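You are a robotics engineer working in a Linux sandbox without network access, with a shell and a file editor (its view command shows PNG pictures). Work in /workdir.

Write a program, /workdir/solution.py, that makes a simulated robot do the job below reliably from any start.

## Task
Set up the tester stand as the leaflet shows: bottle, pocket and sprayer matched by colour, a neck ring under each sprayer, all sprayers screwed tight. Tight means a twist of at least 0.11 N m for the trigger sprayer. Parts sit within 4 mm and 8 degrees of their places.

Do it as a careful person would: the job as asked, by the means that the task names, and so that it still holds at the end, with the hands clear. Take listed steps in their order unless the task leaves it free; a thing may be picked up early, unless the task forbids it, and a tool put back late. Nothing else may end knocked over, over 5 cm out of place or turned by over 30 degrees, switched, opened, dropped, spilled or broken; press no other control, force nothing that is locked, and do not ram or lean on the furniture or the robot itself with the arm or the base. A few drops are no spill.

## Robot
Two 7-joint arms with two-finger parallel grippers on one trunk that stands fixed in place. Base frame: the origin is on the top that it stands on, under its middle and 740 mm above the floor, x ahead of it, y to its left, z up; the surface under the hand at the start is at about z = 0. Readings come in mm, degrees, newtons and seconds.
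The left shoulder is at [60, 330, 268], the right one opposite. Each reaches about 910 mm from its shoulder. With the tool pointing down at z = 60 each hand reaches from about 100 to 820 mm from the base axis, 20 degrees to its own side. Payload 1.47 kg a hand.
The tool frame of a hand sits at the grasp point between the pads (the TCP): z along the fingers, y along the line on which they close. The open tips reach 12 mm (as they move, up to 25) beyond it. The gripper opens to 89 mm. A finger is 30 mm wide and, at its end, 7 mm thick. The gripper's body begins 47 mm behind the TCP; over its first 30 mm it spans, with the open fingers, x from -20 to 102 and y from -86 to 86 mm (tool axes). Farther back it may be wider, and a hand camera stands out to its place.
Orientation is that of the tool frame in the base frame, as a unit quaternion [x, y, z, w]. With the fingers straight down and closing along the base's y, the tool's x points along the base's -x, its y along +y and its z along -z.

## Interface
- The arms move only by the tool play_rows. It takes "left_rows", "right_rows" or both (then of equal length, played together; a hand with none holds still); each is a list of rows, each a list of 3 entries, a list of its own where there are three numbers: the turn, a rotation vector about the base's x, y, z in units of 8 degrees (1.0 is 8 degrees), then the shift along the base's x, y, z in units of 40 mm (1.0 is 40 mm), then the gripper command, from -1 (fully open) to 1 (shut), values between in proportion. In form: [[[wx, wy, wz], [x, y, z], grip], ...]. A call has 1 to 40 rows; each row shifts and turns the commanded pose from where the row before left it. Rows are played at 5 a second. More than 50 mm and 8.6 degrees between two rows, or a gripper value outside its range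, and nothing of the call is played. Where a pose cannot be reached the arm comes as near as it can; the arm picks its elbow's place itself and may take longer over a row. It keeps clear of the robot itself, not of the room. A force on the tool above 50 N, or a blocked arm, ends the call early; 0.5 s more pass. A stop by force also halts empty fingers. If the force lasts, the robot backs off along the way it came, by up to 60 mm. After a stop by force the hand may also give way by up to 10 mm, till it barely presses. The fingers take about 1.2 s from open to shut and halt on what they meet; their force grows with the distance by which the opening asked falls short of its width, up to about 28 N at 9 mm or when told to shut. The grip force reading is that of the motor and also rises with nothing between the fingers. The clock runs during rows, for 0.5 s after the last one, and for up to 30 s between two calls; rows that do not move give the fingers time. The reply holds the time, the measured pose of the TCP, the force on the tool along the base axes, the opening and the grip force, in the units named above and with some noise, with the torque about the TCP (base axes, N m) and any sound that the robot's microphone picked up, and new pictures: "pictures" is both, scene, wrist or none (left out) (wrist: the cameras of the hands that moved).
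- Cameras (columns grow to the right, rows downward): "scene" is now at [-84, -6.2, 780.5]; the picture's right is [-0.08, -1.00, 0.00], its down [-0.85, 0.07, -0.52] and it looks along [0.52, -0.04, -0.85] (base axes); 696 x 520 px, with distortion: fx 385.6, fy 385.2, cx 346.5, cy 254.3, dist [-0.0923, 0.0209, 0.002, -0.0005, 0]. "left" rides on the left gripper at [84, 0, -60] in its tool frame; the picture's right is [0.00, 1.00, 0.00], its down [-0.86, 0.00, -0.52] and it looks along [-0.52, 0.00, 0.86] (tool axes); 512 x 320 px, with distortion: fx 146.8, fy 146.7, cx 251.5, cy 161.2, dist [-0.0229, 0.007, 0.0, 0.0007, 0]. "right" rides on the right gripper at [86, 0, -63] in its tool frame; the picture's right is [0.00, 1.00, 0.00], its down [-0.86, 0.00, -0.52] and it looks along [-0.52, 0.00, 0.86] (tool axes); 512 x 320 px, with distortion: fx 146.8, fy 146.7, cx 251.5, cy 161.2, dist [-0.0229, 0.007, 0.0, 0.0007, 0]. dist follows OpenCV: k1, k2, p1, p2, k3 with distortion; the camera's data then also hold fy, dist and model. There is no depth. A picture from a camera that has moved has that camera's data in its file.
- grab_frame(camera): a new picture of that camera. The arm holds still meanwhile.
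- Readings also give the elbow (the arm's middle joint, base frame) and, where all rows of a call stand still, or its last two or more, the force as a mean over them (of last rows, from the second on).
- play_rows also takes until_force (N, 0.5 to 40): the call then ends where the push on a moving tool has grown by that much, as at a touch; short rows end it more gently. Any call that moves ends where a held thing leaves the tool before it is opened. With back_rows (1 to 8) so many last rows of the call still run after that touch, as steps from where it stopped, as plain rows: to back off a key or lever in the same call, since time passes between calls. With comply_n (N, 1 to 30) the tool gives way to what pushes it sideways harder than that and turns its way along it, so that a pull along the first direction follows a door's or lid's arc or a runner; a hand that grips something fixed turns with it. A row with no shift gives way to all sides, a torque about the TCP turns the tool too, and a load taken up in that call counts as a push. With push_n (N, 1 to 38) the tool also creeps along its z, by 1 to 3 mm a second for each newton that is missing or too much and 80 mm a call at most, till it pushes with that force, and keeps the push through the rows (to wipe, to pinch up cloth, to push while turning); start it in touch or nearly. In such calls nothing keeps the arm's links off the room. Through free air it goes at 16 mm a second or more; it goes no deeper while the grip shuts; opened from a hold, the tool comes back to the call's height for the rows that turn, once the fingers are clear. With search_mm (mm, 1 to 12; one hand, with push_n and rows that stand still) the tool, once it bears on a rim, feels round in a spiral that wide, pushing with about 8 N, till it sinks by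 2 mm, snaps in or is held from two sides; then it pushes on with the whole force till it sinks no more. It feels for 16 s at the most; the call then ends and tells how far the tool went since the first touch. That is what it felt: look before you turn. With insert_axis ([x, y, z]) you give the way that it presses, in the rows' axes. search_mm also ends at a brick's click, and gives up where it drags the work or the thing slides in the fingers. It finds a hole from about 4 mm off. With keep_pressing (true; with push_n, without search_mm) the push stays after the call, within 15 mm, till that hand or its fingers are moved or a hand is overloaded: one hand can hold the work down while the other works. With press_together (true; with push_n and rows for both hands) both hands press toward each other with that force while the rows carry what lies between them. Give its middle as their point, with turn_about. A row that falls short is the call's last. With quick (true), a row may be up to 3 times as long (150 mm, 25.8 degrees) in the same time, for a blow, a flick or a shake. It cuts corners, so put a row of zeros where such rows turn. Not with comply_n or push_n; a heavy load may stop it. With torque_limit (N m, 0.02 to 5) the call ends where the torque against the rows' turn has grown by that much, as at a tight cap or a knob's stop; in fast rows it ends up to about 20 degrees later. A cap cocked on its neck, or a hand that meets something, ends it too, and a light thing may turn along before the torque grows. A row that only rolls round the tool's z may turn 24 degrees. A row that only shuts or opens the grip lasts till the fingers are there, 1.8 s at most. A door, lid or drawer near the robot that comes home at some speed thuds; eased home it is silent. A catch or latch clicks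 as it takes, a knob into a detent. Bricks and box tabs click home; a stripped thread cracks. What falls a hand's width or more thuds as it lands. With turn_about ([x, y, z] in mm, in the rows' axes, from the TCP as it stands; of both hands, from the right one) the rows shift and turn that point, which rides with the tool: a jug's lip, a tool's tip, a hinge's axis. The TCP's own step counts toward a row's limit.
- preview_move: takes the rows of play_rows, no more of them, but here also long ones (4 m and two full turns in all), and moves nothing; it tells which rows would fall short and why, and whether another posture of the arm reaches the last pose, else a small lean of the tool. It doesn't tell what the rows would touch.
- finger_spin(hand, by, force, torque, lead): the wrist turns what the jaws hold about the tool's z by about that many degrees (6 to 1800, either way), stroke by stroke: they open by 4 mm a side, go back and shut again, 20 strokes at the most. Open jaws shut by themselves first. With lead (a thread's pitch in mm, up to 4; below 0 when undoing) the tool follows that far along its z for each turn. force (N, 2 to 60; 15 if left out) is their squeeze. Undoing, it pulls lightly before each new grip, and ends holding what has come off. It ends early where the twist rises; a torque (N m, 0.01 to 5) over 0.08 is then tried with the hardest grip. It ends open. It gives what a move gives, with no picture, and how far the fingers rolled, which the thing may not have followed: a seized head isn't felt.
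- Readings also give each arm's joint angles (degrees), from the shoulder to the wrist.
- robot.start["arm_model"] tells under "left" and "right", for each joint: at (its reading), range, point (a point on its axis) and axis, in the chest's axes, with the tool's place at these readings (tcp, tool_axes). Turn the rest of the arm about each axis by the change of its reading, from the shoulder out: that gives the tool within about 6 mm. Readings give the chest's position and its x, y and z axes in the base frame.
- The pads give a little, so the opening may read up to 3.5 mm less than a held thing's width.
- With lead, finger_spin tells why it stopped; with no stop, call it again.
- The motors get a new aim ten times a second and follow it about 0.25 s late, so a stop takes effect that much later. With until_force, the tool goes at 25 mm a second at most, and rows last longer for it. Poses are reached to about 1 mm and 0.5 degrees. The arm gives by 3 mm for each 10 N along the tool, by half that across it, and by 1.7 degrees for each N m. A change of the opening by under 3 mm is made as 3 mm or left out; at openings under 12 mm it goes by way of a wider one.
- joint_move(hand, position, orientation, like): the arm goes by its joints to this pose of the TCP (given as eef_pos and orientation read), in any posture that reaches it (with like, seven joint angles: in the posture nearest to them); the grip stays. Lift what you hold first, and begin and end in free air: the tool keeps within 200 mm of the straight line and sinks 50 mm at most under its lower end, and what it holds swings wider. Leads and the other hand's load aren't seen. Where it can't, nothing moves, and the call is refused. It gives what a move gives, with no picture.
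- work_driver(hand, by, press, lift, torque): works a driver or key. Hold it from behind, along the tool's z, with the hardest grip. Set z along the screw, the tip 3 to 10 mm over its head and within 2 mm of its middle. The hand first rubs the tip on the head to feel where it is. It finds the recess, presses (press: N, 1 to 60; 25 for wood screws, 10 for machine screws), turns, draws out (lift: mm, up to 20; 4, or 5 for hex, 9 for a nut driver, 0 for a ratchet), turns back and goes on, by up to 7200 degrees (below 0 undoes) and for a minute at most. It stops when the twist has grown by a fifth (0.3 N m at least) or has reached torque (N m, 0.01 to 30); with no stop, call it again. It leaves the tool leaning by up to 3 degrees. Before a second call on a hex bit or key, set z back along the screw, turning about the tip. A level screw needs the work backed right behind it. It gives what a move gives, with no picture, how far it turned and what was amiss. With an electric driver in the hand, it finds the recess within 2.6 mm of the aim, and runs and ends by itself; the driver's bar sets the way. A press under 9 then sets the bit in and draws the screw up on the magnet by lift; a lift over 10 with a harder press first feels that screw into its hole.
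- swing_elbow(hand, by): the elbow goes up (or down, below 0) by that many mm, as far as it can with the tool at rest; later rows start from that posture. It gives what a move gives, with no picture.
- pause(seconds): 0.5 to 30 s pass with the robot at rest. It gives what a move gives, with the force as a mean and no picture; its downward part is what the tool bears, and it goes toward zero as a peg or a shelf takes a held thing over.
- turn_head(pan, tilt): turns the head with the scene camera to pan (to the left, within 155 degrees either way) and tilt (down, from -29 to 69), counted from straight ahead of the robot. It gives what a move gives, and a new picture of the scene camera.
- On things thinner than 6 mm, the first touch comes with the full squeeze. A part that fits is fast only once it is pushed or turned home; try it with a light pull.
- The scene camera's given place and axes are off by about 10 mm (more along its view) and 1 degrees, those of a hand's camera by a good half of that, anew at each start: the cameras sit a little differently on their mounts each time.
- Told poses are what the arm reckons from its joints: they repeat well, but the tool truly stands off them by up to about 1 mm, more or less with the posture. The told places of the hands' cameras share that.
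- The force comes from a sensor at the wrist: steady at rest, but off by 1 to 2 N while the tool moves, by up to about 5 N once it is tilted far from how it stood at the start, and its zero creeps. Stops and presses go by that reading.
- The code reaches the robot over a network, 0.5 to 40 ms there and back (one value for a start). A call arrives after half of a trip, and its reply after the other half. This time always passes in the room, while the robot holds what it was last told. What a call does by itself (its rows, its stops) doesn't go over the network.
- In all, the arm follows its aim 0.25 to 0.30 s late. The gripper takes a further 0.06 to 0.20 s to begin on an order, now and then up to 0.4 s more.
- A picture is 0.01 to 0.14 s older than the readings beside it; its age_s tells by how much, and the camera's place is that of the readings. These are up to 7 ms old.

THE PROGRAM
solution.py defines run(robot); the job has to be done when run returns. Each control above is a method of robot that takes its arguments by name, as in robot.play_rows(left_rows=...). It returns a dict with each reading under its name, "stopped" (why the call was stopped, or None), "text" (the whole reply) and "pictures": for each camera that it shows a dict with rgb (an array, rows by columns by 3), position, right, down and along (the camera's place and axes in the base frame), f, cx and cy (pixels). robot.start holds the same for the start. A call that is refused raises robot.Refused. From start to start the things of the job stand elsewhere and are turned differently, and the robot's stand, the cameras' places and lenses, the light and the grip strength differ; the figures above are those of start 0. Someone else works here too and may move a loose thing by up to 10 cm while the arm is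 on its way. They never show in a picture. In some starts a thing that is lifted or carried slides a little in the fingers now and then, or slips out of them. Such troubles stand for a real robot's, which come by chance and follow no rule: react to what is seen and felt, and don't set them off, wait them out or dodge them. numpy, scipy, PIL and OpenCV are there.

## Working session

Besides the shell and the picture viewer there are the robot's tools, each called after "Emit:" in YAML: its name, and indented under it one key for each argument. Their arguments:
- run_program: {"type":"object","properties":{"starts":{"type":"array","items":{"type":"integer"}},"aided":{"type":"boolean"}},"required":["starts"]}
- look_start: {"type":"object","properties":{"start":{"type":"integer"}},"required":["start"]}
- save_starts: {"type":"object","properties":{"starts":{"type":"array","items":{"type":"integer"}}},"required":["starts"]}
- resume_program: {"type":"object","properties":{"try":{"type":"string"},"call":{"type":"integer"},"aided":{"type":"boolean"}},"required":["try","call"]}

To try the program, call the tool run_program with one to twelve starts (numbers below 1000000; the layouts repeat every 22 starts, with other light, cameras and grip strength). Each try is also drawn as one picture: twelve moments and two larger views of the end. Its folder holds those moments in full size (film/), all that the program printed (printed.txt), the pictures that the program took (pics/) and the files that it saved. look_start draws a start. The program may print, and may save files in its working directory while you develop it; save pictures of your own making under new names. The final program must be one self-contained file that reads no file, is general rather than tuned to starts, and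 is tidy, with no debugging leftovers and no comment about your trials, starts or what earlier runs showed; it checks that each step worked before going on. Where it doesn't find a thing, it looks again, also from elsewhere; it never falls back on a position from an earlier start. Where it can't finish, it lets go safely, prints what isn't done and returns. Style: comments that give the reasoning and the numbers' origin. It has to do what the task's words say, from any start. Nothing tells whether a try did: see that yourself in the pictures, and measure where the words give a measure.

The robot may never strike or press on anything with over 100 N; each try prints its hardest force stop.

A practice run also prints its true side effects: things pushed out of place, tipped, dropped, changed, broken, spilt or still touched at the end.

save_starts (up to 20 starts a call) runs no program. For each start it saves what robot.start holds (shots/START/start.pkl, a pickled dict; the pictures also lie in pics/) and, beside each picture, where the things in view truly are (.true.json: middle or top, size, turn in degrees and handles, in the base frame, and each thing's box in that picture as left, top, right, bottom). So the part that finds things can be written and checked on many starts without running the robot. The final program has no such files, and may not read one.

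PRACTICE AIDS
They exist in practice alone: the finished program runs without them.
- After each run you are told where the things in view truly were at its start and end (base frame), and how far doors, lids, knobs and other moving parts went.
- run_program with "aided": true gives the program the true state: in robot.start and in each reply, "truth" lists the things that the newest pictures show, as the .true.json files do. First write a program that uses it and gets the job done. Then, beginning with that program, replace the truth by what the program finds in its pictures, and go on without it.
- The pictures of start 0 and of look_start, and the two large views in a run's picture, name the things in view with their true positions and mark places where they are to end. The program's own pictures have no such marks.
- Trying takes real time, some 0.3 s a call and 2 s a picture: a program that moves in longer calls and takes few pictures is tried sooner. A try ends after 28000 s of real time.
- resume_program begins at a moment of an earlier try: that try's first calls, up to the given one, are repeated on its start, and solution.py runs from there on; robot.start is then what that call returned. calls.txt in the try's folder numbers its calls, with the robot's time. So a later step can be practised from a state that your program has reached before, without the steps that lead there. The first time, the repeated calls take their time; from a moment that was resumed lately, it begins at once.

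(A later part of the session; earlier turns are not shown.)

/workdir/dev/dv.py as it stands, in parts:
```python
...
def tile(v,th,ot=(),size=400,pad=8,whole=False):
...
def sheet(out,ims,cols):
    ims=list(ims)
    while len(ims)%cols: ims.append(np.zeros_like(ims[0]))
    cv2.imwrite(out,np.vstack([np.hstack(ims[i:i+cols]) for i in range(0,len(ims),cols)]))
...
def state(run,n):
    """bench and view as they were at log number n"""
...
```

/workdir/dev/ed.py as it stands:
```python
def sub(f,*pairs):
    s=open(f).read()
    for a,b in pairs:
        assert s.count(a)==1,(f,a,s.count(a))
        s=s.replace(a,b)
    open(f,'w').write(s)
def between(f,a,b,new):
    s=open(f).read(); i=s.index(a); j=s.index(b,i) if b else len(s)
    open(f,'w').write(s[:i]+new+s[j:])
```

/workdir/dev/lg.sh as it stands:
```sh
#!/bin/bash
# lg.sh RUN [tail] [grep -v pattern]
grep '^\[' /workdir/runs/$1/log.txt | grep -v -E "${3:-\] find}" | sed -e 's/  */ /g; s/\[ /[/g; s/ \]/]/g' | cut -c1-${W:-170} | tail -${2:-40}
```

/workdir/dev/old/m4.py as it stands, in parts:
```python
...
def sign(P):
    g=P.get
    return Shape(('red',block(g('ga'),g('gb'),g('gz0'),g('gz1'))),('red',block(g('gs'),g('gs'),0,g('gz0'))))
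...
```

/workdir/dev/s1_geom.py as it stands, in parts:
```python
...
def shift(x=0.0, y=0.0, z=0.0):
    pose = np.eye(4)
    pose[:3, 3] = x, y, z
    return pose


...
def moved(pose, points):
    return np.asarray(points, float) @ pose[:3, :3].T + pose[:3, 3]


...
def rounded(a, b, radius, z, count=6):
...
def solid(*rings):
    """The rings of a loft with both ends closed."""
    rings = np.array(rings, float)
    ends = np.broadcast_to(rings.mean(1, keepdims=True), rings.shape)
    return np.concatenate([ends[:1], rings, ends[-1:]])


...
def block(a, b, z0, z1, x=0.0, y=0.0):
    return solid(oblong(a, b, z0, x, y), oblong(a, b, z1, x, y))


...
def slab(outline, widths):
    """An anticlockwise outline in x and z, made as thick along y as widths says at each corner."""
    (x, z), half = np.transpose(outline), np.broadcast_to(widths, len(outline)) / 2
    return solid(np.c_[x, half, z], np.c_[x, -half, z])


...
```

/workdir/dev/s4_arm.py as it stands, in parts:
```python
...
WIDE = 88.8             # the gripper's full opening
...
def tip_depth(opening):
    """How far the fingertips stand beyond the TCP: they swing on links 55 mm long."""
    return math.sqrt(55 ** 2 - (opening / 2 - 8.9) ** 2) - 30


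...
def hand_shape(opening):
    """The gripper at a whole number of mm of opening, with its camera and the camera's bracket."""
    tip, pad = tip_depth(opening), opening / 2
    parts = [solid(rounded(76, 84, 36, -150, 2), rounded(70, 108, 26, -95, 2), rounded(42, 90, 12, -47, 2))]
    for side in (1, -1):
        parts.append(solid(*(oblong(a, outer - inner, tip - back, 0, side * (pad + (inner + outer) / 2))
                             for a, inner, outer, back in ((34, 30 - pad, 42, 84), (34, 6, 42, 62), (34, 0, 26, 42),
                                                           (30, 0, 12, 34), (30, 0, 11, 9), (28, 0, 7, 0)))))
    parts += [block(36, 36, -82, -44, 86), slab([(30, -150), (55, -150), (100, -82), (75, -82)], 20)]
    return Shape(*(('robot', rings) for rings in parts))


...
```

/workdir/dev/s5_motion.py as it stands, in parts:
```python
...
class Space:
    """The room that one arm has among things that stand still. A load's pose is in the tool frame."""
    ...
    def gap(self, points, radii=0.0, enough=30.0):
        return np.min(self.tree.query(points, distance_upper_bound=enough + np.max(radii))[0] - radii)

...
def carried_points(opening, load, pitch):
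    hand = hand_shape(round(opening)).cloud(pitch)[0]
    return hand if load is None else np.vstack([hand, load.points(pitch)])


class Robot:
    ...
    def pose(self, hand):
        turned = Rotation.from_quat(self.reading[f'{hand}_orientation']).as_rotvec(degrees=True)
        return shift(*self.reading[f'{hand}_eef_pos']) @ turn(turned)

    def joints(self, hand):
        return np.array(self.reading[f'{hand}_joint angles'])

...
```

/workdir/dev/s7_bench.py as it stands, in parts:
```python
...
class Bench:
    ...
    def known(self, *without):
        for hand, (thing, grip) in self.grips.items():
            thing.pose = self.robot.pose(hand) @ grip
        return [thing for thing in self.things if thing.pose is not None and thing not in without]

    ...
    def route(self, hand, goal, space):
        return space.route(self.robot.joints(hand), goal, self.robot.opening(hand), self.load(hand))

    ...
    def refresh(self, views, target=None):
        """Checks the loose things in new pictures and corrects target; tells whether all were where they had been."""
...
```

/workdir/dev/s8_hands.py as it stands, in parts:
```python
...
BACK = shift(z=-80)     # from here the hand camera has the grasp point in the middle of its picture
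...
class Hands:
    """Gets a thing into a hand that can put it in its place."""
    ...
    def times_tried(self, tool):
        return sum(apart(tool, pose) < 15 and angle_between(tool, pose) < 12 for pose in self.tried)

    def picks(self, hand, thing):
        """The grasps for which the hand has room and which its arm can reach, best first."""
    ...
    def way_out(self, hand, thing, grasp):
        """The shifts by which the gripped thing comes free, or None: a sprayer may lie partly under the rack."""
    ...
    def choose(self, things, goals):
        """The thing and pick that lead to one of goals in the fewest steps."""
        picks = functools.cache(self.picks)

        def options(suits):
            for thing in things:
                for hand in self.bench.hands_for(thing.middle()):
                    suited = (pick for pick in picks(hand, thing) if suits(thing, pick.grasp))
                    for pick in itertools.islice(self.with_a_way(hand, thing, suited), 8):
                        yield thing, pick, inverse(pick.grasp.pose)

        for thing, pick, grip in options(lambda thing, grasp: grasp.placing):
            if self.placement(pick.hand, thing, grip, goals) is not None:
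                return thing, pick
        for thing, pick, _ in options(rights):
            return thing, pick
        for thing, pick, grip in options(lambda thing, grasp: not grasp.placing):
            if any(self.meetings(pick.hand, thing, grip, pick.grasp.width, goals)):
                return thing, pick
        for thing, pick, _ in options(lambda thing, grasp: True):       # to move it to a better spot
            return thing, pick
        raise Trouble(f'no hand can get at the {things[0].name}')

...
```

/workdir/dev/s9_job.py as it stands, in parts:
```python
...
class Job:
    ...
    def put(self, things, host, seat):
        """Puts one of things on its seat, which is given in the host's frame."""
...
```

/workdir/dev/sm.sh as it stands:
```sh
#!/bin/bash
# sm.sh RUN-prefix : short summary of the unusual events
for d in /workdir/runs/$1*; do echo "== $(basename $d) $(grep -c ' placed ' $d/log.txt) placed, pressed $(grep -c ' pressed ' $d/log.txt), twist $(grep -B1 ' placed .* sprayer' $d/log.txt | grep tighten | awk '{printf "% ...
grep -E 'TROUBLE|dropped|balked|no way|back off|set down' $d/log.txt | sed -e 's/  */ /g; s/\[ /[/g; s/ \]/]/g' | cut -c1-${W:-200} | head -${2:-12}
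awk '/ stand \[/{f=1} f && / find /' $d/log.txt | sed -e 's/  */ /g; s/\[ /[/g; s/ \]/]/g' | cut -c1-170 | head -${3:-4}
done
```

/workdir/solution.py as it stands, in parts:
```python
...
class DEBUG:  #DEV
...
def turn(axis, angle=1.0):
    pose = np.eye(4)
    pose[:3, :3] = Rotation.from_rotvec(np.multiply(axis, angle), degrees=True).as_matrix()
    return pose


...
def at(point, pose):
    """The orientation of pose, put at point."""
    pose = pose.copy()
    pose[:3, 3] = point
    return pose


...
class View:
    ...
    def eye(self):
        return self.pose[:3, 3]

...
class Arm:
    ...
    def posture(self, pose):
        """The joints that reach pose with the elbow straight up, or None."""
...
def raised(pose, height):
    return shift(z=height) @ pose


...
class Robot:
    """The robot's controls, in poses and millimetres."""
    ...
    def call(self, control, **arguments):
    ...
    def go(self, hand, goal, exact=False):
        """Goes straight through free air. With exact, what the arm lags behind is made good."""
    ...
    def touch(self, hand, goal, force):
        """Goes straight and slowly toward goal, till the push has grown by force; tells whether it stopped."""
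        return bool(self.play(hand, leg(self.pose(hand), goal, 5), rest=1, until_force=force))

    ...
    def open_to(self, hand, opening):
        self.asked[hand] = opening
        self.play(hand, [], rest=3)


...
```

Emit:
run_program:
  starts: [3,4,5,8]
  aided: true

```text
start 3: the program ran to its end; ended at 1372 s after 714 calls; force stops 0; side effects: none; picture: runs/021_start3/film.png
truly, at the start (base frame, mm): spray bottle middle [302.0, 161.0, 80.0], turned 113.0 degrees; neck ring middle [338.0, -193.0, 9.0], turned -120.0 degrees; spray bottle middle [415.0, 324.0, 80.0], turned 88.0 degrees; neck ring middle [247.0, -269.0, 9.0], turned 94.0 degrees; spray bottle middle [443.0, 159.0, 80.0], turned 76.0 degrees; neck ring middle [170.0, -417.0, 9.0], turned -95.0 degrees; spray bottle middle [286.0, 277.0, 80.0], turned -68.0 degrees; neck ring middle [268.0, -458.0, 9.0], turned -64.0 degrees; square post middle [229.0, -108.0, 8.0], turned -81.0 degrees; tester sign middle [196.0, 289.0, 45.0], turned 66.0 degrees; trigger sprayer middle [422.0, -380.0, 96.0], turned -90.0 degrees; trigger sprayer middle [422.0, -260.0, 96.0], turned -90.0 degrees; trigger sprayer middle [405.0, -477.0, 18.0], turned -130.0 degrees; trigger sprayer middle [422.0, -320.0, 96.0], turned -90.0 degrees; leaflet middle [677.0, 302.0, 133.0], turned -90.0 degrees
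truly, at the end (base frame, mm): spray bottle middle [458.0, 8.0, 118.0], turned 87.0 degrees; neck ring middle [457.0, 9.0, 173.0], turned 3.0 degrees; spray bottle middle [458.0, -108.0, 118.0], turned 87.0 degrees; neck ring middle [458.0, -107.0, 173.0], turned 81.0 degrees; spray bottle middle [343.0, 8.0, 88.0], turned 90.0 degrees; neck ring middle [343.0, 8.0, 143.0], turned -2.0 degrees; spray bottle middle [342.0, -108.0, 88.0], turned -93.0 degrees; neck ring middle [341.0, -107.0, 143.0], turned 37.0 degrees; square post middle [229.0, -108.0, 8.0], turned -81.0 degrees; tester sign middle [110.0, 267.0, 46.0], turned 12.0 degrees; trigger sprayer middle [450.0, 8.0, 158.0], turned -91.0 degrees; trigger sprayer middle [450.0, -107.0, 158.0], turned -93.0 degrees; trigger sprayer middle [405.0, -477.0, 18.0], turned -130.0 degrees; trigger sprayer middle [334.0, -108.0, 128.0], turned -90.0 degrees
Stopped: the right hand touched something on its way to the red sprayer. Not done: the red sprayer tight on its bottle; the post in its socket; the sign on the post.

start 4: the program ran to its end; ended at 1473 s after 814 calls; force stops 0; side effects: none; picture: runs/021_start4/film.png
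truly, at the start (base frame, mm): spray bottle middle [312.0, 524.0, 80.0], turned -54.0 degrees; neck ring middle [181.0, 90.0, 9.0], turned 80.0 degrees; spray bottle middle [365.0, 616.0, 80.0], turned -142.0 degrees; neck ring middle [292.0, -30.0, 9.0], turned -48.0 degrees; spray bottle middle [402.0, 441.0, 80.0], turned -54.0 degrees; neck ring middle [133.0, -52.0, 9.0], turned 107.0 degrees; spray bottle middle [252.0, 656.0, 80.0], turned 143.0 degrees; neck ring middle [329.0, -309.0, 9.0], turned -174.0 degrees; square post middle [255.0, 269.0, 8.0], turned -115.0 degrees; tester sign middle [155.0, 552.0, 45.0], turned -115.0 degrees; trigger sprayer middle [422.0, -80.0, 96.0], turned -90.0 degrees; trigger sprayer middle [422.0, 40.0, 96.0], turned -90.0 degrees; trigger sprayer middle [443.0, -289.0, 18.0], turned 162.0 degrees; trigger sprayer middle [422.0, -20.0, 96.0], turned -90.0 degrees; leaflet middle [634.0, 677.0, 133.0], turned -98.0 degrees
truly, at the end (base frame, mm): spray bottle middle [458.0, 308.0, 118.0], turned -93.0 degrees; neck ring middle [457.0, 309.0, 173.0], turned 142.0 degrees; spray bottle middle [458.0, 192.0, 118.0], turned 87.0 degrees; neck ring middle [457.0, 191.0, 173.0], turned -47.0 degrees; spray bottle middle [342.0, 308.0, 88.0], turned -93.0 degrees; neck ring middle [342.0, 309.0, 143.0], turned -144.0 degrees; spray bottle middle [342.0, 192.0, 88.0], turned 87.0 degrees; neck ring middle [341.0, 191.0, 143.0], turned -77.0 degrees; square post middle [400.0, 250.0, 133.0], turned -90.0 degrees; tester sign middle [400.0, 250.0, 283.0], turned 90.0 degrees; trigger sprayer middle [450.0, 308.0, 158.0], turned -87.0 degrees; trigger sprayer middle [450.0, 192.0, 158.0], turned -90.0 degrees; trigger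 sprayer middle [334.0, 308.0, 128.0], turned -87.0 degrees; trigger sprayer middle [334.0, 192.0, 128.0], turned -90.0 degrees

start 5: the program ran to its end; ended at 1698 s after 900 calls; force stops 0; side effects: none; picture: runs/021_start5/film.png
truly, at the start (base frame, mm): spray bottle middle [366.0, 196.0, 80.0], turned 152.0 degrees; neck ring middle [299.0, -146.0, 9.0], turned -78.0 degrees; spray bottle middle [461.0, 402.0, 80.0], turned -123.0 degrees; neck ring middle [130.0, -89.0, 9.0], turned -105.0 degrees; spray bottle middle [502.0, 245.0, 80.0], turned -62.0 degrees; neck ring middle [93.0, -234.0, 9.0], turned -24.0 degrees; spray bottle middle [255.0, 297.0, 80.0], turned -92.0 degrees; neck ring middle [259.0, -317.0, 9.0], turned 119.0 degrees; square post middle [230.0, 52.0, 8.0], turned -107.0 degrees; tester sign middle [233.0, 406.0, 45.0], turned -162.0 degrees; trigger sprayer middle [409.0, -307.0, 18.0], turned 127.0 degrees; trigger sprayer middle [422.0, -160.0, 96.0], turned -90.0 degrees; trigger sprayer middle [400.0, -443.0, 18.0], turned 166.0 degrees; trigger sprayer middle [422.0, -220.0, 96.0], turned -90.0 degrees; leaflet middle [670.0, 484.0, 133.0], turned -88.0 degrees
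truly, at the end (base frame, mm): spray bottle middle [458.0, 108.0, 118.0], turned 87.0 degrees; neck ring middle [457.0, 108.0, 173.0], turned -103.0 degrees; spray bottle middle [458.0, -8.0, 118.0], turned -93.0 degrees; neck ring middle [459.0, -7.0, 173.0], turned -128.0 degrees; spray bottle middle [342.0, 107.0, 88.0], turned -93.0 degrees; neck ring middle [341.0, 108.0, 143.0], turned -135.0 degrees; spray bottle middle [342.0, -8.0, 88.0], turned -93.0 degrees; neck ring middle [342.0, -8.0, 143.0], turned 104.0 degrees; square post middle [400.0, 50.0, 133.0], turned -90.0 degrees; tester sign middle [400.0, 50.0, 283.0], turned 90.0 degrees; trigger sprayer middle [450.0, 108.0, 158.0], turned -90.0 degrees; trigger sprayer middle [450.0, -8.0, 158.0], turned -90.0 degrees; trigger sprayer middle [334.0, 107.0, 128.0], turned -87.0 degrees; trigger sprayer middle [334.0, -7.0, 128.0], turned -92.0 degrees

start 8: the program ran to its end; ended at 1372 s after 792 calls; force stops 0; side effects: none; picture: runs/021_start8/film.png
truly, at the start (base frame, mm): spray bottle middle [346.0, 128.0, 80.0], turned 9.0 degrees; neck ring middle [330.0, -236.0, 9.0], turned 9.0 degrees; spray bottle middle [399.0, 348.0, 80.0], turned -175.0 degrees; neck ring middle [248.0, -284.0, 9.0], turned 148.0 degrees; spray bottle middle [433.0, 155.0, 80.0], turned -124.0 degrees; neck ring middle [263.0, -399.0, 9.0], turned -71.0 degrees; spray bottle middle [326.0, 214.0, 80.0], turned -104.0 degrees; neck ring middle [327.0, -506.0, 9.0], turned -175.0 degrees; square post middle [236.0, -69.0, 8.0], turned -99.0 degrees; tester sign middle [231.0, 356.0, 45.0], turned -139.0 degrees; trigger sprayer middle [422.0, -380.0, 96.0], turned -90.0 degrees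; trigger sprayer middle [423.0, -184.0, 18.0], turned -52.0 degrees; trigger sprayer middle [422.0, -440.0, 96.0], turned -90.0 degrees; trigger sprayer middle [422.0, -320.0, 96.0], turned -90.0 degrees
truly, at the end (base frame, mm): spray bottle middle [458.0, 8.0, 118.0], turned 87.0 degrees; neck ring middle [459.0, 8.0, 173.0], turned 13.0 degrees; spray bottle middle [458.0, -108.0, 118.0], turned 87.0 degrees; neck ring middle [457.0, -109.0, 173.0], turned 135.0 degrees; spray bottle middle [342.0, 8.0, 88.0], turned -93.0 degrees; neck ring middle [342.0, 7.0, 143.0], turned 3.0 degrees; spray bottle middle [342.0, -108.0, 88.0], turned -93.0 degrees; neck ring middle [342.0, -108.0, 143.0], turned -69.0 degrees; square post middle [400.0, -50.0, 133.0], turned -90.0 degrees; tester sign middle [400.0, -50.0, 283.0], turned -90.0 degrees; trigger sprayer middle [450.0, 9.0, 158.0], turned -92.0 degrees; trigger sprayer middle [450.0, -109.0, 158.0], turned -87.0 degrees; trigger sprayer middle [334.0, 7.0, 128.0], turned -87.0 degrees; trigger sprayer middle [334.0, -108.0, 128.0], turned -90.0 degrees
```

```bash
cd /workdir/dev; ./sm.sh 021 8 3
```

```text
== 021_start3 11 placed, pressed 3, twist 1076/0.16 1079/0.18 1078/0.17  [ 71 1753s] 
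[16 253s] TROUBLE the white bottle in its pocket - the left arm was stopped: stopped (left hand): the held thing left the tool; the commanded pose is now the measured one t 158.90
[17 256s] dropped [346.8 195.5 373.3] [([302.0, 161.0, 80.0], 0), ([415.0, 324.0, 80.0], 0), ([443.0, 159.0, 80.0], 0), ([187.0, 235.0, 32.0], 90)]
[51 1006s] TROUBLE the red sprayer tight on its bottle - the right hand touched something on its way to the red sprayer t 787.10
[53 1043s] TROUBLE the red sprayer tight on its bottle - the right hand touched something on its way to the red sprayer t 813.40
[55 1078s] TROUBLE the red sprayer tight on its bottle - the right hand touched something on its way to the red sprayer t 839.20
[63 1586s] TROUBLE the red sprayer tight on its bottle - the right hand touched something on its way to the red sprayer t 1241.10
[65 1624s] TROUBLE the red sprayer tight on its bottle - the right hand touched something on its way to the red sprayer t 1269.30
[67 1665s] TROUBLE the red sprayer tight on its bottle - the right hand touched something on its way to the red sprayer t 1299.40
[20 270s] find white bottle [186.2 234.4 32.3] lean 91 [0.73 0.38 0.42 0.48 0.37 0.36 0.46 0.45 0.72 0.49 0.32 0.21] off [-0.8 -0.6 0.3]
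[20 272s] find sign [173.9 277.9 44.5] lean 0 [0.21 0.26 0.18 0.11 0.08 0.06 0.17 0.05 0.06 0.08 0.07] off [3.9 -2.1 -1.5]
== 021_start4 13 placed, pressed 6, twist 1076/0.18 1074/0.17 1077/0.18 1074/0.17  [ 62 1902s] 
[34 493s] balked right joint_move was refused: it found no way there; nothing moved
[34 494s] back off right [25.7 10.2 64.3] 0.08
[35 521s] TROUBLE a ring on the red bottle - the right hand fell short t 401.30
[56 1813s] no way left [401.3 249.4 297.7]
[56 1813s] back off left [15.4 16.8 66.2] 0.11
[56 1817s] no way left [401.3 249.4 297.7]
[56 1817s] back off left [13.5 64.4 23.8] 0.59
[56 1821s] no way left [401.3 249.4 297.7]
== 021_start5 14 placed, pressed 4, twist 1079/0.17 1074/0.17 1076/0.17 1077/0.17  [ 77 1958s] 
[22 325s] TROUBLE the green bottle in its pocket - the left hand was stopped in row 6 (left hand): the held thing left the tool; the commanded pose is now the measured one t 230.30
[23 329s] dropped [461.1 401. 301.9] [([366.0, 196.0, 80.0], 0), ([467.0, 394.0, 80.0], 0), ([342.0, 108.0, 88.0], 0), ([342.0, -7.0, 88.0], 0)]
[27 365s] TROUBLE the green bottle in its pocket - the left arm was stopped: stopped (left hand): the held thing left the tool; the commanded pose is now the measured one t 268.90
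[28 369s] dropped [507.3 259. 344.3] [([366.0, 196.0, 80.0], 0), ([540.0, 416.0, 32.0], 90), ([342.0, 108.0, 88.0], 0), ([342.0, -7.0, 88.0], 0)]
[43 610s] balked left joint_move was refused: it found no way there; nothing moved
[43 611s] back off left [25.7 10.2 64.3] 0.08
[43 615s] balked left joint_move was refused: it found no way there; nothing moved
[43 616s] back off left [8.8 -6.9 69.1] 0.01
[26 342s] find green bottle [466.7 394.9 79.8] lean 0 [0.79 0.79 0.79 0.55 0.06 0.09 0.09 0.49 0.07 0.26 0. 0.23] off [-0.3 0.9 -0.2]
[31 384s] find green bottle [540.1 417.4 32.1] lean 90 [0.86 0.86 0.86 0.41 0.42 0.4 0.41 0.34 0.86 0.36 0. 0.03] off [0.1 1.4 0.1]
[66 1463s] find blue sprayer [437. -158.7 95.5] lean 0 [0. 0. 0. 0. 0. 0. 0. 0.] off [33. 139.3 77.5]
== 021_start8 14 placed, pressed 6, twist 1076/0.18 1074/0.16 1074/0.16 1078/0.18  [ 62 1644s] 
```

```bash
cd /workdir/dev; export OMP_NUM_THREADS=1; W=150 ./lg.sh 021_start3 400 | awk '/pick red sprayer/{f=1} f' | grep -E 'red sprayer' | head -12; python - <<'E'
from dv import *
ims=[]
for n in (51,53,63):
    r,b,v=state('021_start3',n); s=b.sprayers['red']; ims.append(tile(v,[s,b.rack],size=520,whole=True)); print(n,v.cam,r.pose('right')[:3,3])
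for n in (52,54,64):
    r,b,v=state('021_start3',n); print(n,v.cam,r.pose('right')[:3,3])
r,b,v=state('021_start3',51); s=b.sprayers['red']; b.refresh([v],s); ims.append(tile(v,[s],b.known(s),size=520,pad=10)[100:425])
sheet('../v/a.png',ims,2)
E
rm -f log.txt
```

```text
[50 987s] pick red sprayer right [363.2 -527.8 34.7] tilt 18 88.80 9.33
[51 1001s] see red sprayer [-1.88 0.68 -0.07] 0.74 off [0.9 -0.2 -0.1]
[51 1006s] TROUBLE the red sprayer tight on its bottle - the right hand touched something on its way to the red sprayer t 787.10
[52 1025s] pick red sprayer right [362.1 -527.9 25.7] tilt 17 88.80 7.78
[53 1039s] see red sprayer [0.17 0.45 -0.09] 0.73 off [1. 0.3 -0.2]
[53 1043s] TROUBLE the red sprayer tight on its bottle - the right hand touched something on its way to the red sprayer t 813.40
[54 1061s] pick red sprayer right [362.2 -527.6 23.8] tilt 15 88.80 7.78
[55 1072s] see red sprayer [0.5 0.21 -0.08] 0.70 off [1.5 0.5 -0.3]
[55 1078s] TROUBLE the red sprayer tight on its bottle - the right hand touched something on its way to the red sprayer t 839.20
[62 1564s] pick red sprayer right [361.9 -527.8 29.2] tilt 14 88.80 9.33
[63 1582s] see red sprayer [0.56 0.09 0.01] 0.74 off [2.1 0.6 -0.3]
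[63 1586s] TROUBLE the red sprayer tight on its bottle - the right hand touched something on its way to the red sprayer t 1241.10
51 right [ 380.4 -509.1  110.3]
53 right [ 377.9 -512.1  102.4]
63 right [ 375.8 -514.9  105.8]
52 scene [ 377.2 -510.6  109.5]
54 scene [ 376.7 -512.5  100.9]
64 scene [ 374.7 -514.5  106.2]
```

View /workdir/v/a.png

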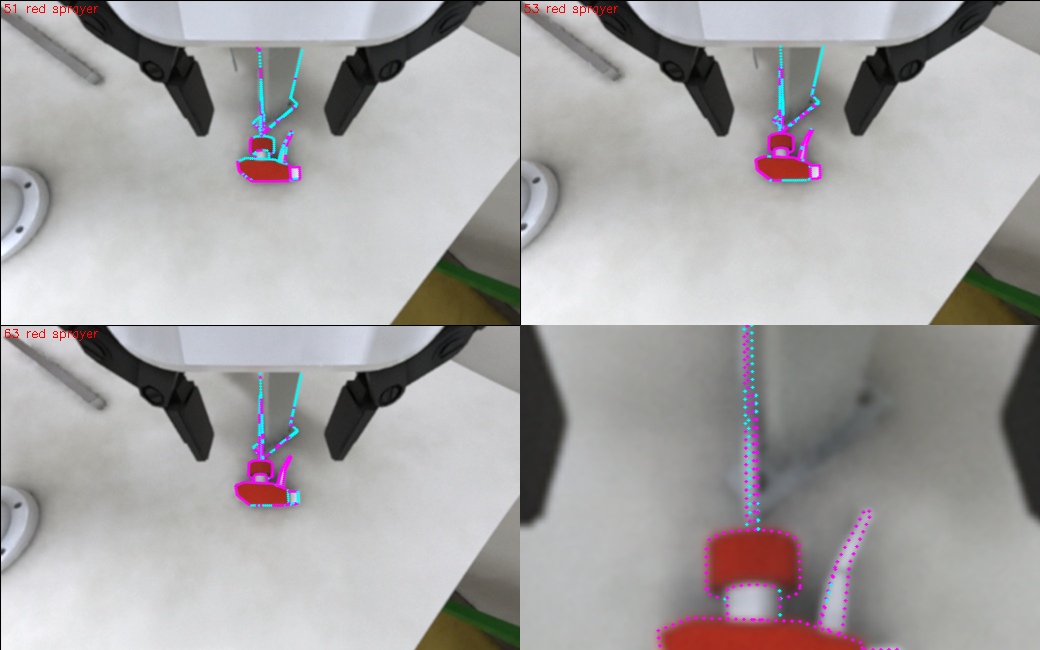

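```bash
cd /workdir/dev; export OMP_NUM_THREADS=1; grep -n -A7 grab_frame ../runs/021_start3/calls.txt | awk '$2>775 && $2<788' | head -12 | tr '\n' ';'; python - <<'E'
from dv import *
r,b,v=state('021_start3',51); s=b.sprayers['red']; b.refresh([v],s); H=Hands(b); hand='right'
space=b.space(hand,s); itself=Space(r.arms[hand],[s]); ev=b.space(hand); print()
for p in H.picks(hand,s):
    if p.grasp.width<10: continue
    tool=s.pose@p.grasp.pose; P=carried_points(p.opening,None,4.); d,i=space.tree.query(moved(tool,P))
    print(p.grasp.width,'%.1f'%p.grasp.cost,tool[:3,3],'z',tool[:3,2],'x',tool[:3,0],'gap %.1f'%d.min(),P[d.argmin()],'self %.1f'%itself.gap(moved(tool,P)),'zmin %.1f'%moved(tool,P)[:,2].min(),H.way_out(hand,s,p.grasp) is not None,ev.route(r.joints(hand),tool@BACK,p.opening) is not None)
E
rm -f log.txt
```

```text
433-433 775.2 s play_rows;434-434 777.0 s joint_move;435-435 778.7 s joint_move;436-436 780.7 s play_rows;437:437 780.7 s grab_frame;438-438 782.5 s play_rows;439-439 783.6 s play_rows;440-440 785.4 s play_rows;441-441 787.1 s play_rows;442:442 787.1 s grab_frame;
76 6.4 [ 361.2 -528.9   21.4] z [ 0.   0.1 -1. ] x [-0.7 -0.8 -0.1] gap 44.8 [-33.   2. -95.] self 6.5 zmin 8.0 True True
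76 7.8 [ 360.  -530.3   25.5] z [ 0.3  0.3 -0.9] x [-0.6 -0.7 -0.4] gap 60.4 [-14.   44.5  11.9] self 6.5 zmin 8.3 True True
76 8.0 [ 361.  -529.3   28.4] z [ 0.   0.1 -1. ] x [-0.7 -0.8 -0.1] gap 45.2 [-33.   2. -95.] self 6.6 zmin 15.0 True True
76 9.3 [ 359.8 -530.7   32.4] z [ 0.3  0.3 -0.9] x [-0.6 -0.7 -0.4] gap 62.9 [-14.   44.5  11.9] self 6.5 zmin 15.3 True True
76 7.8 [ 362.1 -527.9   25.7] z [-0.2 -0.2 -1. ] x [-0.6 -0.7  0.3] gap 7.0 [ -33.8    1.7 -113.3] self 6.5 zmin 9.6 True True
76 7.8 [ 362.1 -527.9   25.7] z [-0.2 -0.2 -1. ] x [-0.6 -0.7  0.3] gap 7.0 [ -33.8    1.7 -113.3] self 6.0 zmin 9.2 True True
76 9.1 [ 359.  -531.5   27. ] z [ 0.4  0.5 -0.7] x [0.5 0.5 0.7] gap 31.0 [104.   0. -44.] self 6.6 zmin 8.0 True True
76 9.3 [ 361.9 -528.3   32.6] z [-0.2 -0.2 -1. ] x [-0.6 -0.7  0.3] gap 9.5 [ -33.5    1.8 -106. ] self 6.7 zmin 16.5 True True
53.5 7.4 [ 349.5 -500.7   28. ] z [ 0.   0.1 -1. ] x [ 0.8 -0.7 -0. ] gap 3.7 [ 17.  -72.6 -64.2] self 4.0 zmin 8.5 True True
76 9.3 [ 361.9 -528.3   32.6] z [-0.2 -0.2 -1. ] x [-0.6 -0.7  0.3] gap 9.5 [ -33.5    1.8 -106. ] self 6.2 zmin 16.2 True True
53.5 7.4 [ 349.5 -500.7   28. ] z [ 0.   0.1 -1. ] x [ 0.8 -0.7 -0. ] gap 3.8 [ 17.  -71.8 -49.9] self 3.8 zmin 6.0 True True
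76 10.4 [ 358.4 -532.2   25.8] z [ 0.6  0.7 -0.4] x [0.3 0.3 0.9] gap 67.0 [  7.  -44.5  11.9] self 6.5 zmin 7.3 True True
76 10.7 [ 358.8 -531.8   34. ] z [ 0.4  0.5 -0.7] x [0.5 0.5 0.7] gap 33.9 [104.   0. -44.] self 6.5 zmin 15.0 True True
53.5 9.0 [ 349.3 -501.1   35. ] z [ 0.   0.1 -1. ] x [ 0.8 -0.7 -0. ] gap 3.8 [ 17.  -71.4 -60.9] self 3.4 zmin 13.0 True True
76 12.0 [ 358.2 -532.6   32.8] z [ 0.6  0.7 -0.4] x [0.3 0.3 0.9] gap 69.8 [  3.5 -44.5  11.9] self 6.5 zmin 14.3 True True
53.5 8.8 [ 346.8 -498.6   31.8] z [ 0.3 -0.2 -0.9] x [ 0.7 -0.6  0.3] gap 18.3 [ 17.  -64.  -25.3] self 7.0 zmin 8.8 True False
53.5 10.3 [ 346.6 -499.    38.8] z [ 0.3 -0.2 -0.9] x [ 0.7 -0.6  0.3] gap 18.3 [ 17.  -64.  -25.3] self 11.0 zmin 15.8 True True
```

```bash
cd /workdir/dev; python build.py; cat >> ../solution.py <<'E'

def run(controls):
    r = Robot(controls); hand = 'right'; arm = r.arms[hand]; DEBUG.save = False
    def jm(pose):
        q = arm.posture(pose)
        r.call('joint_move', hand=hand, position=pose[:3, 3].tolist(), like=q.tolist(), orientation=Rotation.from_matrix(pose[:3, :3]).as_quat().tolist())
    r.open_to(hand, 30)
    base = np.eye(4); base[:3, :3] = np.c_[Z, -Y, X]
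    for name, roll, ds in (('-x', 0, (45, 60, 70, 80, 100, 130, 160, 200)), ('y', 90, (70, 110, 130, 160, 200)), ('-y', -90, (70, 110, 160, 200)), ('-x+y', 45, (100, 130, 170))):
        T = base @ turn(Z, roll)
        jm(at((560, -490, 340), T)); out = []
        for d in ds:
            y = -470 if name == '-x' else -480
            r.go(hand, at((430 + d, y, 215), T))
            hit = r.touch(hand, at((430 + d, y, 135), T), 3)
            P = carried_points(30, None, 2.0); W = moved(r.pose(hand), P); W = W[(abs(W[:, 0] - 430) < 20) & (W[:, 1] > -475)]
            out.append(f'{d}: {r.pose(hand)[2, 3] - 122.5:.1f} (model {r.pose(hand)[2, 3] - W[:, 2].min():.1f}) {hit}')
            r.go(hand, raised(r.pose(hand), 40))
        print(name, ' | '.join(out))
        r.go(hand, raised(r.pose(hand), 120))
E
```

```text
2027 lines
```

Emit:
run_program:
  starts: [3]
  aided: true

```text
start 3: the program crashed; ended at 52 s after 24 calls; force stops 0; side effects: ts sprayer blue is still touched; picture: runs/022_start3/film.png
truly, at the start (base frame, mm): spray bottle middle [302.0, 161.0, 80.0], turned 113.0 degrees; neck ring middle [338.0, -193.0, 9.0], turned -120.0 degrees; spray bottle middle [415.0, 324.0, 80.0], turned 88.0 degrees; neck ring middle [247.0, -269.0, 9.0], turned 94.0 degrees; spray bottle middle [443.0, 159.0, 80.0], turned 76.0 degrees; neck ring middle [170.0, -417.0, 9.0], turned -95.0 degrees; spray bottle middle [286.0, 277.0, 80.0], turned -68.0 degrees; neck ring middle [268.0, -458.0, 9.0], turned -64.0 degrees; square post middle [229.0, -108.0, 8.0], turned -81.0 degrees; tester sign middle [196.0, 289.0, 45.0], turned 66.0 degrees; trigger sprayer middle [422.0, -380.0, 96.0], turned -90.0 degrees; trigger sprayer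 middle [422.0, -260.0, 96.0], turned -90.0 degrees; trigger sprayer middle [405.0, -477.0, 18.0], turned -130.0 degrees; trigger sprayer middle [422.0, -320.0, 96.0], turned -90.0 degrees; leaflet middle [677.0, 302.0, 133.0], turned -90.0 degrees
truly, at the end (base frame, mm): spray bottle middle [302.0, 161.0, 80.0], turned 113.0 degrees; neck ring middle [338.0, -193.0, 9.0], turned -120.0 degrees; spray bottle middle [415.0, 324.0, 80.0], turned 88.0 degrees; neck ring middle [247.0, -269.0, 9.0], turned 94.0 degrees; spray bottle middle [443.0, 159.0, 80.0], turned 76.0 degrees; neck ring middle [170.0, -417.0, 9.0], turned -95.0 degrees; spray bottle middle [286.0, 277.0, 80.0], turned -68.0 degrees; neck ring middle [268.0, -458.0, 9.0], turned -64.0 degrees; square post middle [229.0, -108.0, 8.0], turned -81.0 degrees; tester sign middle [196.0, 289.0, 45.0], turned 66.0 degrees; trigger sprayer middle [422.0, -379.0, 98.0], turned -96.0 degrees; trigger sprayer middle [422.0, -260.0, 96.0], turned -90.0 degrees; trigger sprayer middle [405.0, -477.0, 18.0], turned -130.0 degrees; trigger sprayer middle [422.0, -320.0, 96.0], turned -90.0 degrees; leaflet middle [677.0, 302.0, 133.0], turned -90.0 degrees
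Traceback (most recent call last):
  File "solution.py", line 2041, in run
    r.go(hand, at((430 + d, y, 215), T))
    ~~~~^^^^^^^^^^^^^^^^^^^^^^^^^^^^^^^^
  File "solution.py", line 908, in go
    raise Trouble(f'the {hand} hand was {stopped}')
<run_path>.Trouble: the right hand was stopped in row 4 (right hand): the arm was blocked (forearm on something outside); the commanded pose is now the measured one
```

```bash
cd /workdir/dev; sed -i "s/(45, 60, 70, 80, 100, 130, 160, 200)/(25, 45, 60, 70, 80, 100, 120, 140)/; s/(70, 110, 130, 160, 200)/(70, 110, 130, 145)/; s/(70, 110, 160, 200)/(70, 110, 145)/; s/(100, 130, 170)/(70, 100, 130)/; s/print(name, ' | '.join(out))/print(name, ' | '.join(out), flush=True)/" ../solution.py
```

```text
(no output)
```

Emit:
run_program:
  starts: [3]
  aided: true

```text
start 3: the program ran to its end; ended at 145 s after 63 calls; force stops 1, the hardest at 50 N; side effects: none; picture: runs/023_start3/film.png
truly, at the start (base frame, mm): spray bottle middle [302.0, 161.0, 80.0], turned 113.0 degrees; neck ring middle [338.0, -193.0, 9.0], turned -120.0 degrees; spray bottle middle [415.0, 324.0, 80.0], turned 88.0 degrees; neck ring middle [247.0, -269.0, 9.0], turned 94.0 degrees; spray bottle middle [443.0, 159.0, 80.0], turned 76.0 degrees; neck ring middle [170.0, -417.0, 9.0], turned -95.0 degrees; spray bottle middle [286.0, 277.0, 80.0], turned -68.0 degrees; neck ring middle [268.0, -458.0, 9.0], turned -64.0 degrees; square post middle [229.0, -108.0, 8.0], turned -81.0 degrees; tester sign middle [196.0, 289.0, 45.0], turned 66.0 degrees; trigger sprayer middle [422.0, -380.0, 96.0], turned -90.0 degrees; trigger sprayer middle [422.0, -260.0, 96.0], turned -90.0 degrees; trigger sprayer middle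 [405.0, -477.0, 18.0], turned -130.0 degrees; trigger sprayer middle [422.0, -320.0, 96.0], turned -90.0 degrees; leaflet middle [677.0, 302.0, 133.0], turned -90.0 degrees
truly, at the end (base frame, mm): spray bottle middle [302.0, 161.0, 80.0], turned 113.0 degrees; neck ring middle [338.0, -193.0, 9.0], turned -120.0 degrees; spray bottle middle [415.0, 324.0, 80.0], turned 88.0 degrees; neck ring middle [247.0, -269.0, 9.0], turned 94.0 degrees; spray bottle middle [443.0, 159.0, 80.0], turned 76.0 degrees; spray bottle middle [286.0, 277.0, 80.0], turned -68.0 degrees; square post middle [229.0, -108.0, 8.0], turned -81.0 degrees; tester sign middle [196.0, 289.0, 45.0], turned 66.0 degrees; trigger sprayer middle [422.0, -380.0, 96.0], turned -90.0 degrees; trigger sprayer middle [422.0, -260.0, 96.0], turned -90.0 degrees; trigger sprayer middle [405.0, -477.0, 18.0], turned -130.0 degrees; trigger sprayer middle [422.0, -320.0, 96.0], turned -90.0 degrees; leaflet middle [677.0, 302.0, 133.0], turned -90.0 degrees
-x 25: 14.5 (model 17.1) True | 45: 21.5 (model 24.7) True | 60: 24.3 (model 28.9) True | 70: 53.8 (model 31.5) True | 80: 54.2 (model 33.2) True | 100: 54.3 (model 34.0) True | 120: 54.1 (model 34.8) True | 140: 36.5 (model 35.3) True
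y 70: 62.2 (model 57.0) True | 110: 47.4 (model 51.4) True | 130: 46.2 (model 47.8) True | 145: 44.7 (model 44.3) True
-y 70: 66.4 (model 56.9) True | 110: 65.9 (model 51.7) True | 145: 51.6 (model 45.0) True
-x+y 70: 48.9 (model 36.8) True | 100: 49.9 (model 43.4) True | 130: 48.8 (model 42.4) True
```

```bash
cd /workdir/dev; python - <<'E'
from ed import *
sub('s4_arm.py',('''    """The gripper at a whole number of mm of opening, with its camera and the camera's bracket."""
    tip, pad = tip_depth(opening), opening / 2
    parts = [solid(rounded(76, 84, 36, -150, 2),''','''    """The gripper at a whole number of mm of opening, with the hump on its back, its camera and the bracket."""
    tip, pad, knuckle = tip_depth(opening), opening / 2, 42 + (WIDE - opening) / 12
    parts = [solid(rounded(78, 100, 36, -150, 2),'''),
('''((34, 30 - pad, 42, 84), (34, 6, 42, 62), (34, 0, 26, 42),
                                                           (30, 0, 12, 34), (30, 0, 11, 9), (28, 0, 7, 0)))))
    parts += [block(36, 36, -82, -44, 86), slab(''','''((34, 30 - pad, knuckle, 84), (34, 6, knuckle, 62),
                                                           (34, 0, 26, 42), (30, 0, 12, 34), (30, 0, 11, 9),
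                                                           (28, 0, 7, 0)))))
    parts += [block(25, 38, -120, -81, -42.5), block(36, 36, -82, -44, 86),
              slab('''))
sub('s8_hands.py',('''        def options(suits):
''','''        def options(suits, tries=2):
'''),('''                    suited = (pick for pick in picks(hand, thing) if suits(thing, pick.grasp))
''','''                    suited = (pick for pick in picks(hand, thing)
                              if suits(thing, pick.grasp) and self.times_tried(thing.pose @ pick.grasp.pose) < tries)
'''),('''options(lambda thing, grasp: True):       # to''','''options(lambda thing, grasp: True, math.inf):       # to'''))
E
W=170 ./lg.sh 021_start4 400 | grep -E '^\[(3[345]|5[5-9]|6.) ' | grep -v -E 'stroke|tighten|held|lowered|back off' | cut -c1-150
```

```text
[33 469s] placed ring [1.28 0.27 -0.02] [0.05 -0.01 0.03] 0.81 off [1.1 -0.4 0.] t 357.60
[33 470s] pick ring right [135.1 -51. 30.] tilt 15 61.50 1.00
[34 477s] see ring [-0.22 1.68 0.] 0.75 off [0. 0.2 -0.]
[34 485s] gripped ring 38.40 [-0.2 0.4 0.4] [-0.71 0.2 -0.72]
[34 493s] balked right joint_move was refused: it found no way there; nothing moved
[35 504s] line up red bottle [-0.4 -0.67 0.] 0.73 miss 0.86 off [0.1 -0.4 -0.2]
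[35 521s] TROUBLE a ring on the red bottle - the right hand fell short t 401.30
[55 1769s] see post [-0.16 2.24 -0.] 0.51 off [1.3 0.6 -0.]
[55 1773s] gripped post 16.00 [-0.3 0.4 0.6] [0.2 -0.27 -0.34]
[55 1781s] hand over post [253.2 47.4 218.2]
[56 1805s] gripped post 16.00 [0.6 -0.2 0.7] [-0.66 -0.18 -0.93]
[56 1813s] no way left [401.3 249.4 297.7]
[56 1817s] no way left [401.3 249.4 297.7]
[56 1821s] no way left [401.3 249.4 297.7]
[56 1825s] no way left [401.3 249.4 297.7]
[56 1830s] TROUBLE the post in its socket - the left hand has no free way to where it is needed t 1396.80
[57 1835s] no way left [401.3 249.4 297.7]
[58 1852s] line up stand [-0.57 0.4 -0.] 0.68 miss 2.98 
[59 1867s] placed post [-0.04 0.37 -0.02] [-0.06 0.03 0.22] 0.64 off [0.6 -0.2 -0.] t 1428.80
[59 1867s] pick sign left [157.2 554.3 85.2] tilt 20 26.60 1.33
[60 1872s] see sign [0.16 1.02 -0.] 0.90 off [0.5 -0.6 -0.5]
[60 1878s] gripped sign 4.80 [-0.2 -0.1 0.5] [0.2 -0.95 -0.24]
[61 1889s] line up post [-0.28 0.08 0.] 0.57 miss 0.58 off [0.3 -0.1 -0.]
[62 1902s] placed sign [-0.61 -0.22 -0.01] [-0.03 0.05 -0.43] 0.87 off [0.1 -0.3 -0.5] t 1465.90
```

```bash
cd /workdir/dev; W=150 ./lg.sh 021_start5 500 | grep -E '^\[(4[2-5]|6[56]) ' | grep -v -E 'stroke|tighten|held|lowered' | head -24;  W=150 ./lg.sh 021_start3 500 NOTHING| grep -E 'sign' | head -8
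```

```text
[42 580s] line up green bottle [-0.45 -1.04 0.03] 0.77 miss 1.07 off [-0.4 -0.3 -0.1]
[43 597s] placed ring [-0.49 -0.65 0.04] [0.03 -0.04 -0.01] 0.79 off [0.5 0.3 0.1] t 464.10
[43 599s] pick ring left [93.3 -230.2 30.] tilt 15 61.50 1.00
[43 610s] balked left joint_move was refused: it found no way there; nothing moved
[43 611s] back off left [25.7 10.2 64.3] 0.08
[43 615s] balked left joint_move was refused: it found no way there; nothing moved
[43 616s] back off left [8.8 -6.9 69.1] 0.01
[43 619s] balked left joint_move was refused: it found no way there; nothing moved
[43 620s] back off left [-5.7 12.4 68.7] 0.29
[43 623s] balked left joint_move was refused: it found no way there; nothing moved
[43 623s] back off left [36.6 42.6 41.8] 0.14
[43 625s] TROUBLE a ring on the red bottle - the left hand has no free way to where it is needed t 498.20
[44 629s] pick ring left [95.2 -228.2 31.2] tilt 28 61.50 1.87
[44 632s] balked left joint_move was refused: it found no way there; nothing moved
[44 632s] back off left [4.1 69.6 6.4] 0.07
[45 637s] see ring [1.97 -0.06 -0.] 0.74 off [1.6 0.8 -0.]
[45 642s] gripped ring 37.10 [0. 0.6 0.6] [0.82 -0.18 0.17]
[45 643s] no way left [345.9 105.4 211.2]
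[45 644s] back off left [-10. 67. 17.7] 0.00
[66 1501s] pick blue sprayer left [400. -293.3 37.7] tilt 49 16.20 5.91
[11 170s] find sign [196.9 289.1 44.5] lean 0 [0.81 0.81 0.35 0.44 0.12] off [0.9 0.1 -0.5]
[20 267s] see sign [1.58 -1.23 0.] 0.01 off [28.3 7.9 -1.5]
[20 272s] find sign [173.9 277.9 44.5] lean 0 [0.21 0.26 0.18 0.11 0.08 0.06 0.17 0.05 0.06 0.08 0.07] off [3.9 -2.1 -1.5]
```

```bash
cd /workdir/dev; export OMP_NUM_THREADS=1; W=150 ./lg.sh 021_start3 500 NOTHING | grep -E '^\[(2[0-5]) ' | grep -v -E 'held|lowered' | cut -c1-130| head -14; python - <<'E'
from dv import *
ims=[]
for n in (18,19,20,21,22,23):
    r,b,v=state('021_start3',n); t=[x for x in DEBUG.truth if 'sign' in x['name']]
    print(n,v.cam,[(x['centre'],x['yaw'],x['tilt']) for x in t])
    if n in (18,19,20,21):
        s=b.sign.put(shift(170,280,0)); ims.append(tile(v,[s],size=360,pad=45))
sheet('../v/a.png',ims,4)
E
```

```text
[20 267s] see sign [1.58 -1.23 0.] 0.01 off [28.3 7.9 -1.5]
[20 270s] find white bottle [186.2 234.4 32.3] lean 91 [0.73 0.38 0.42 0.48 0.37 0.36 0.46 0.45 0.72 0.49 0.32 0.21] off [-0.8 -0.
[20 272s] find sign [173.9 277.9 44.5] lean 0 [0.21 0.26 0.18 0.11 0.08 0.06 0.17 0.05 0.06 0.08 0.07] off [3.9 -2.1 -1.5]
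[20 309s] pick white bottle left [200.5 239.6 48.7] tilt 29 64 2.00
[21 330s] see white bottle [1.16 1.11 0.02] 0.71 off [0.4 0.5 0.4]
[21 337s] gripped white bottle 42.10 [-0.2 -0.7 1.7] [1.59 -0.16 0.19]
[21 347s] hand over white bottle [248.7 -68.3 217.2]
[22 392s] gripped white bottle 23.50 [-2.8 -0.6 0.9] [0.02 0.36 0.52]
[23 425s] line up stand [-0.18 0.27 0.09] 0.80 miss 1.36 
[24 441s] placed white bottle [-1.55 0.61 0.07] [-0.12 -0.16 -0.02] 0.65 off [-0. -0.7 -0.2] t 291.40
[24 442s] pick red bottle left [443.1 159.9 153.9] tilt 0 46 0.00
[25 454s] see red bottle [0.37 -0.94 -0.] 0.71 off [0.4 -0. -0.2]
[25 461s] gripped red bottle 22.40 [-0.2 -0.4 0.] [0.33 0.55 -0.11]
18 left [([170.0, 280.0, 46.0], 12.0, 25)]
19 left [([170.0, 280.0, 46.0], 12.0, 25)]
20 left [([170.0, 280.0, 46.0], 12.0, 25)]
21 left [([170.0, 280.0, 46.0], 12.0, 25)]
22 right [([110.0, 267.0, 46.0], 12.0, 25)]
23 right [([110.0, 267.0, 46.0], 12.0, 25)]
```

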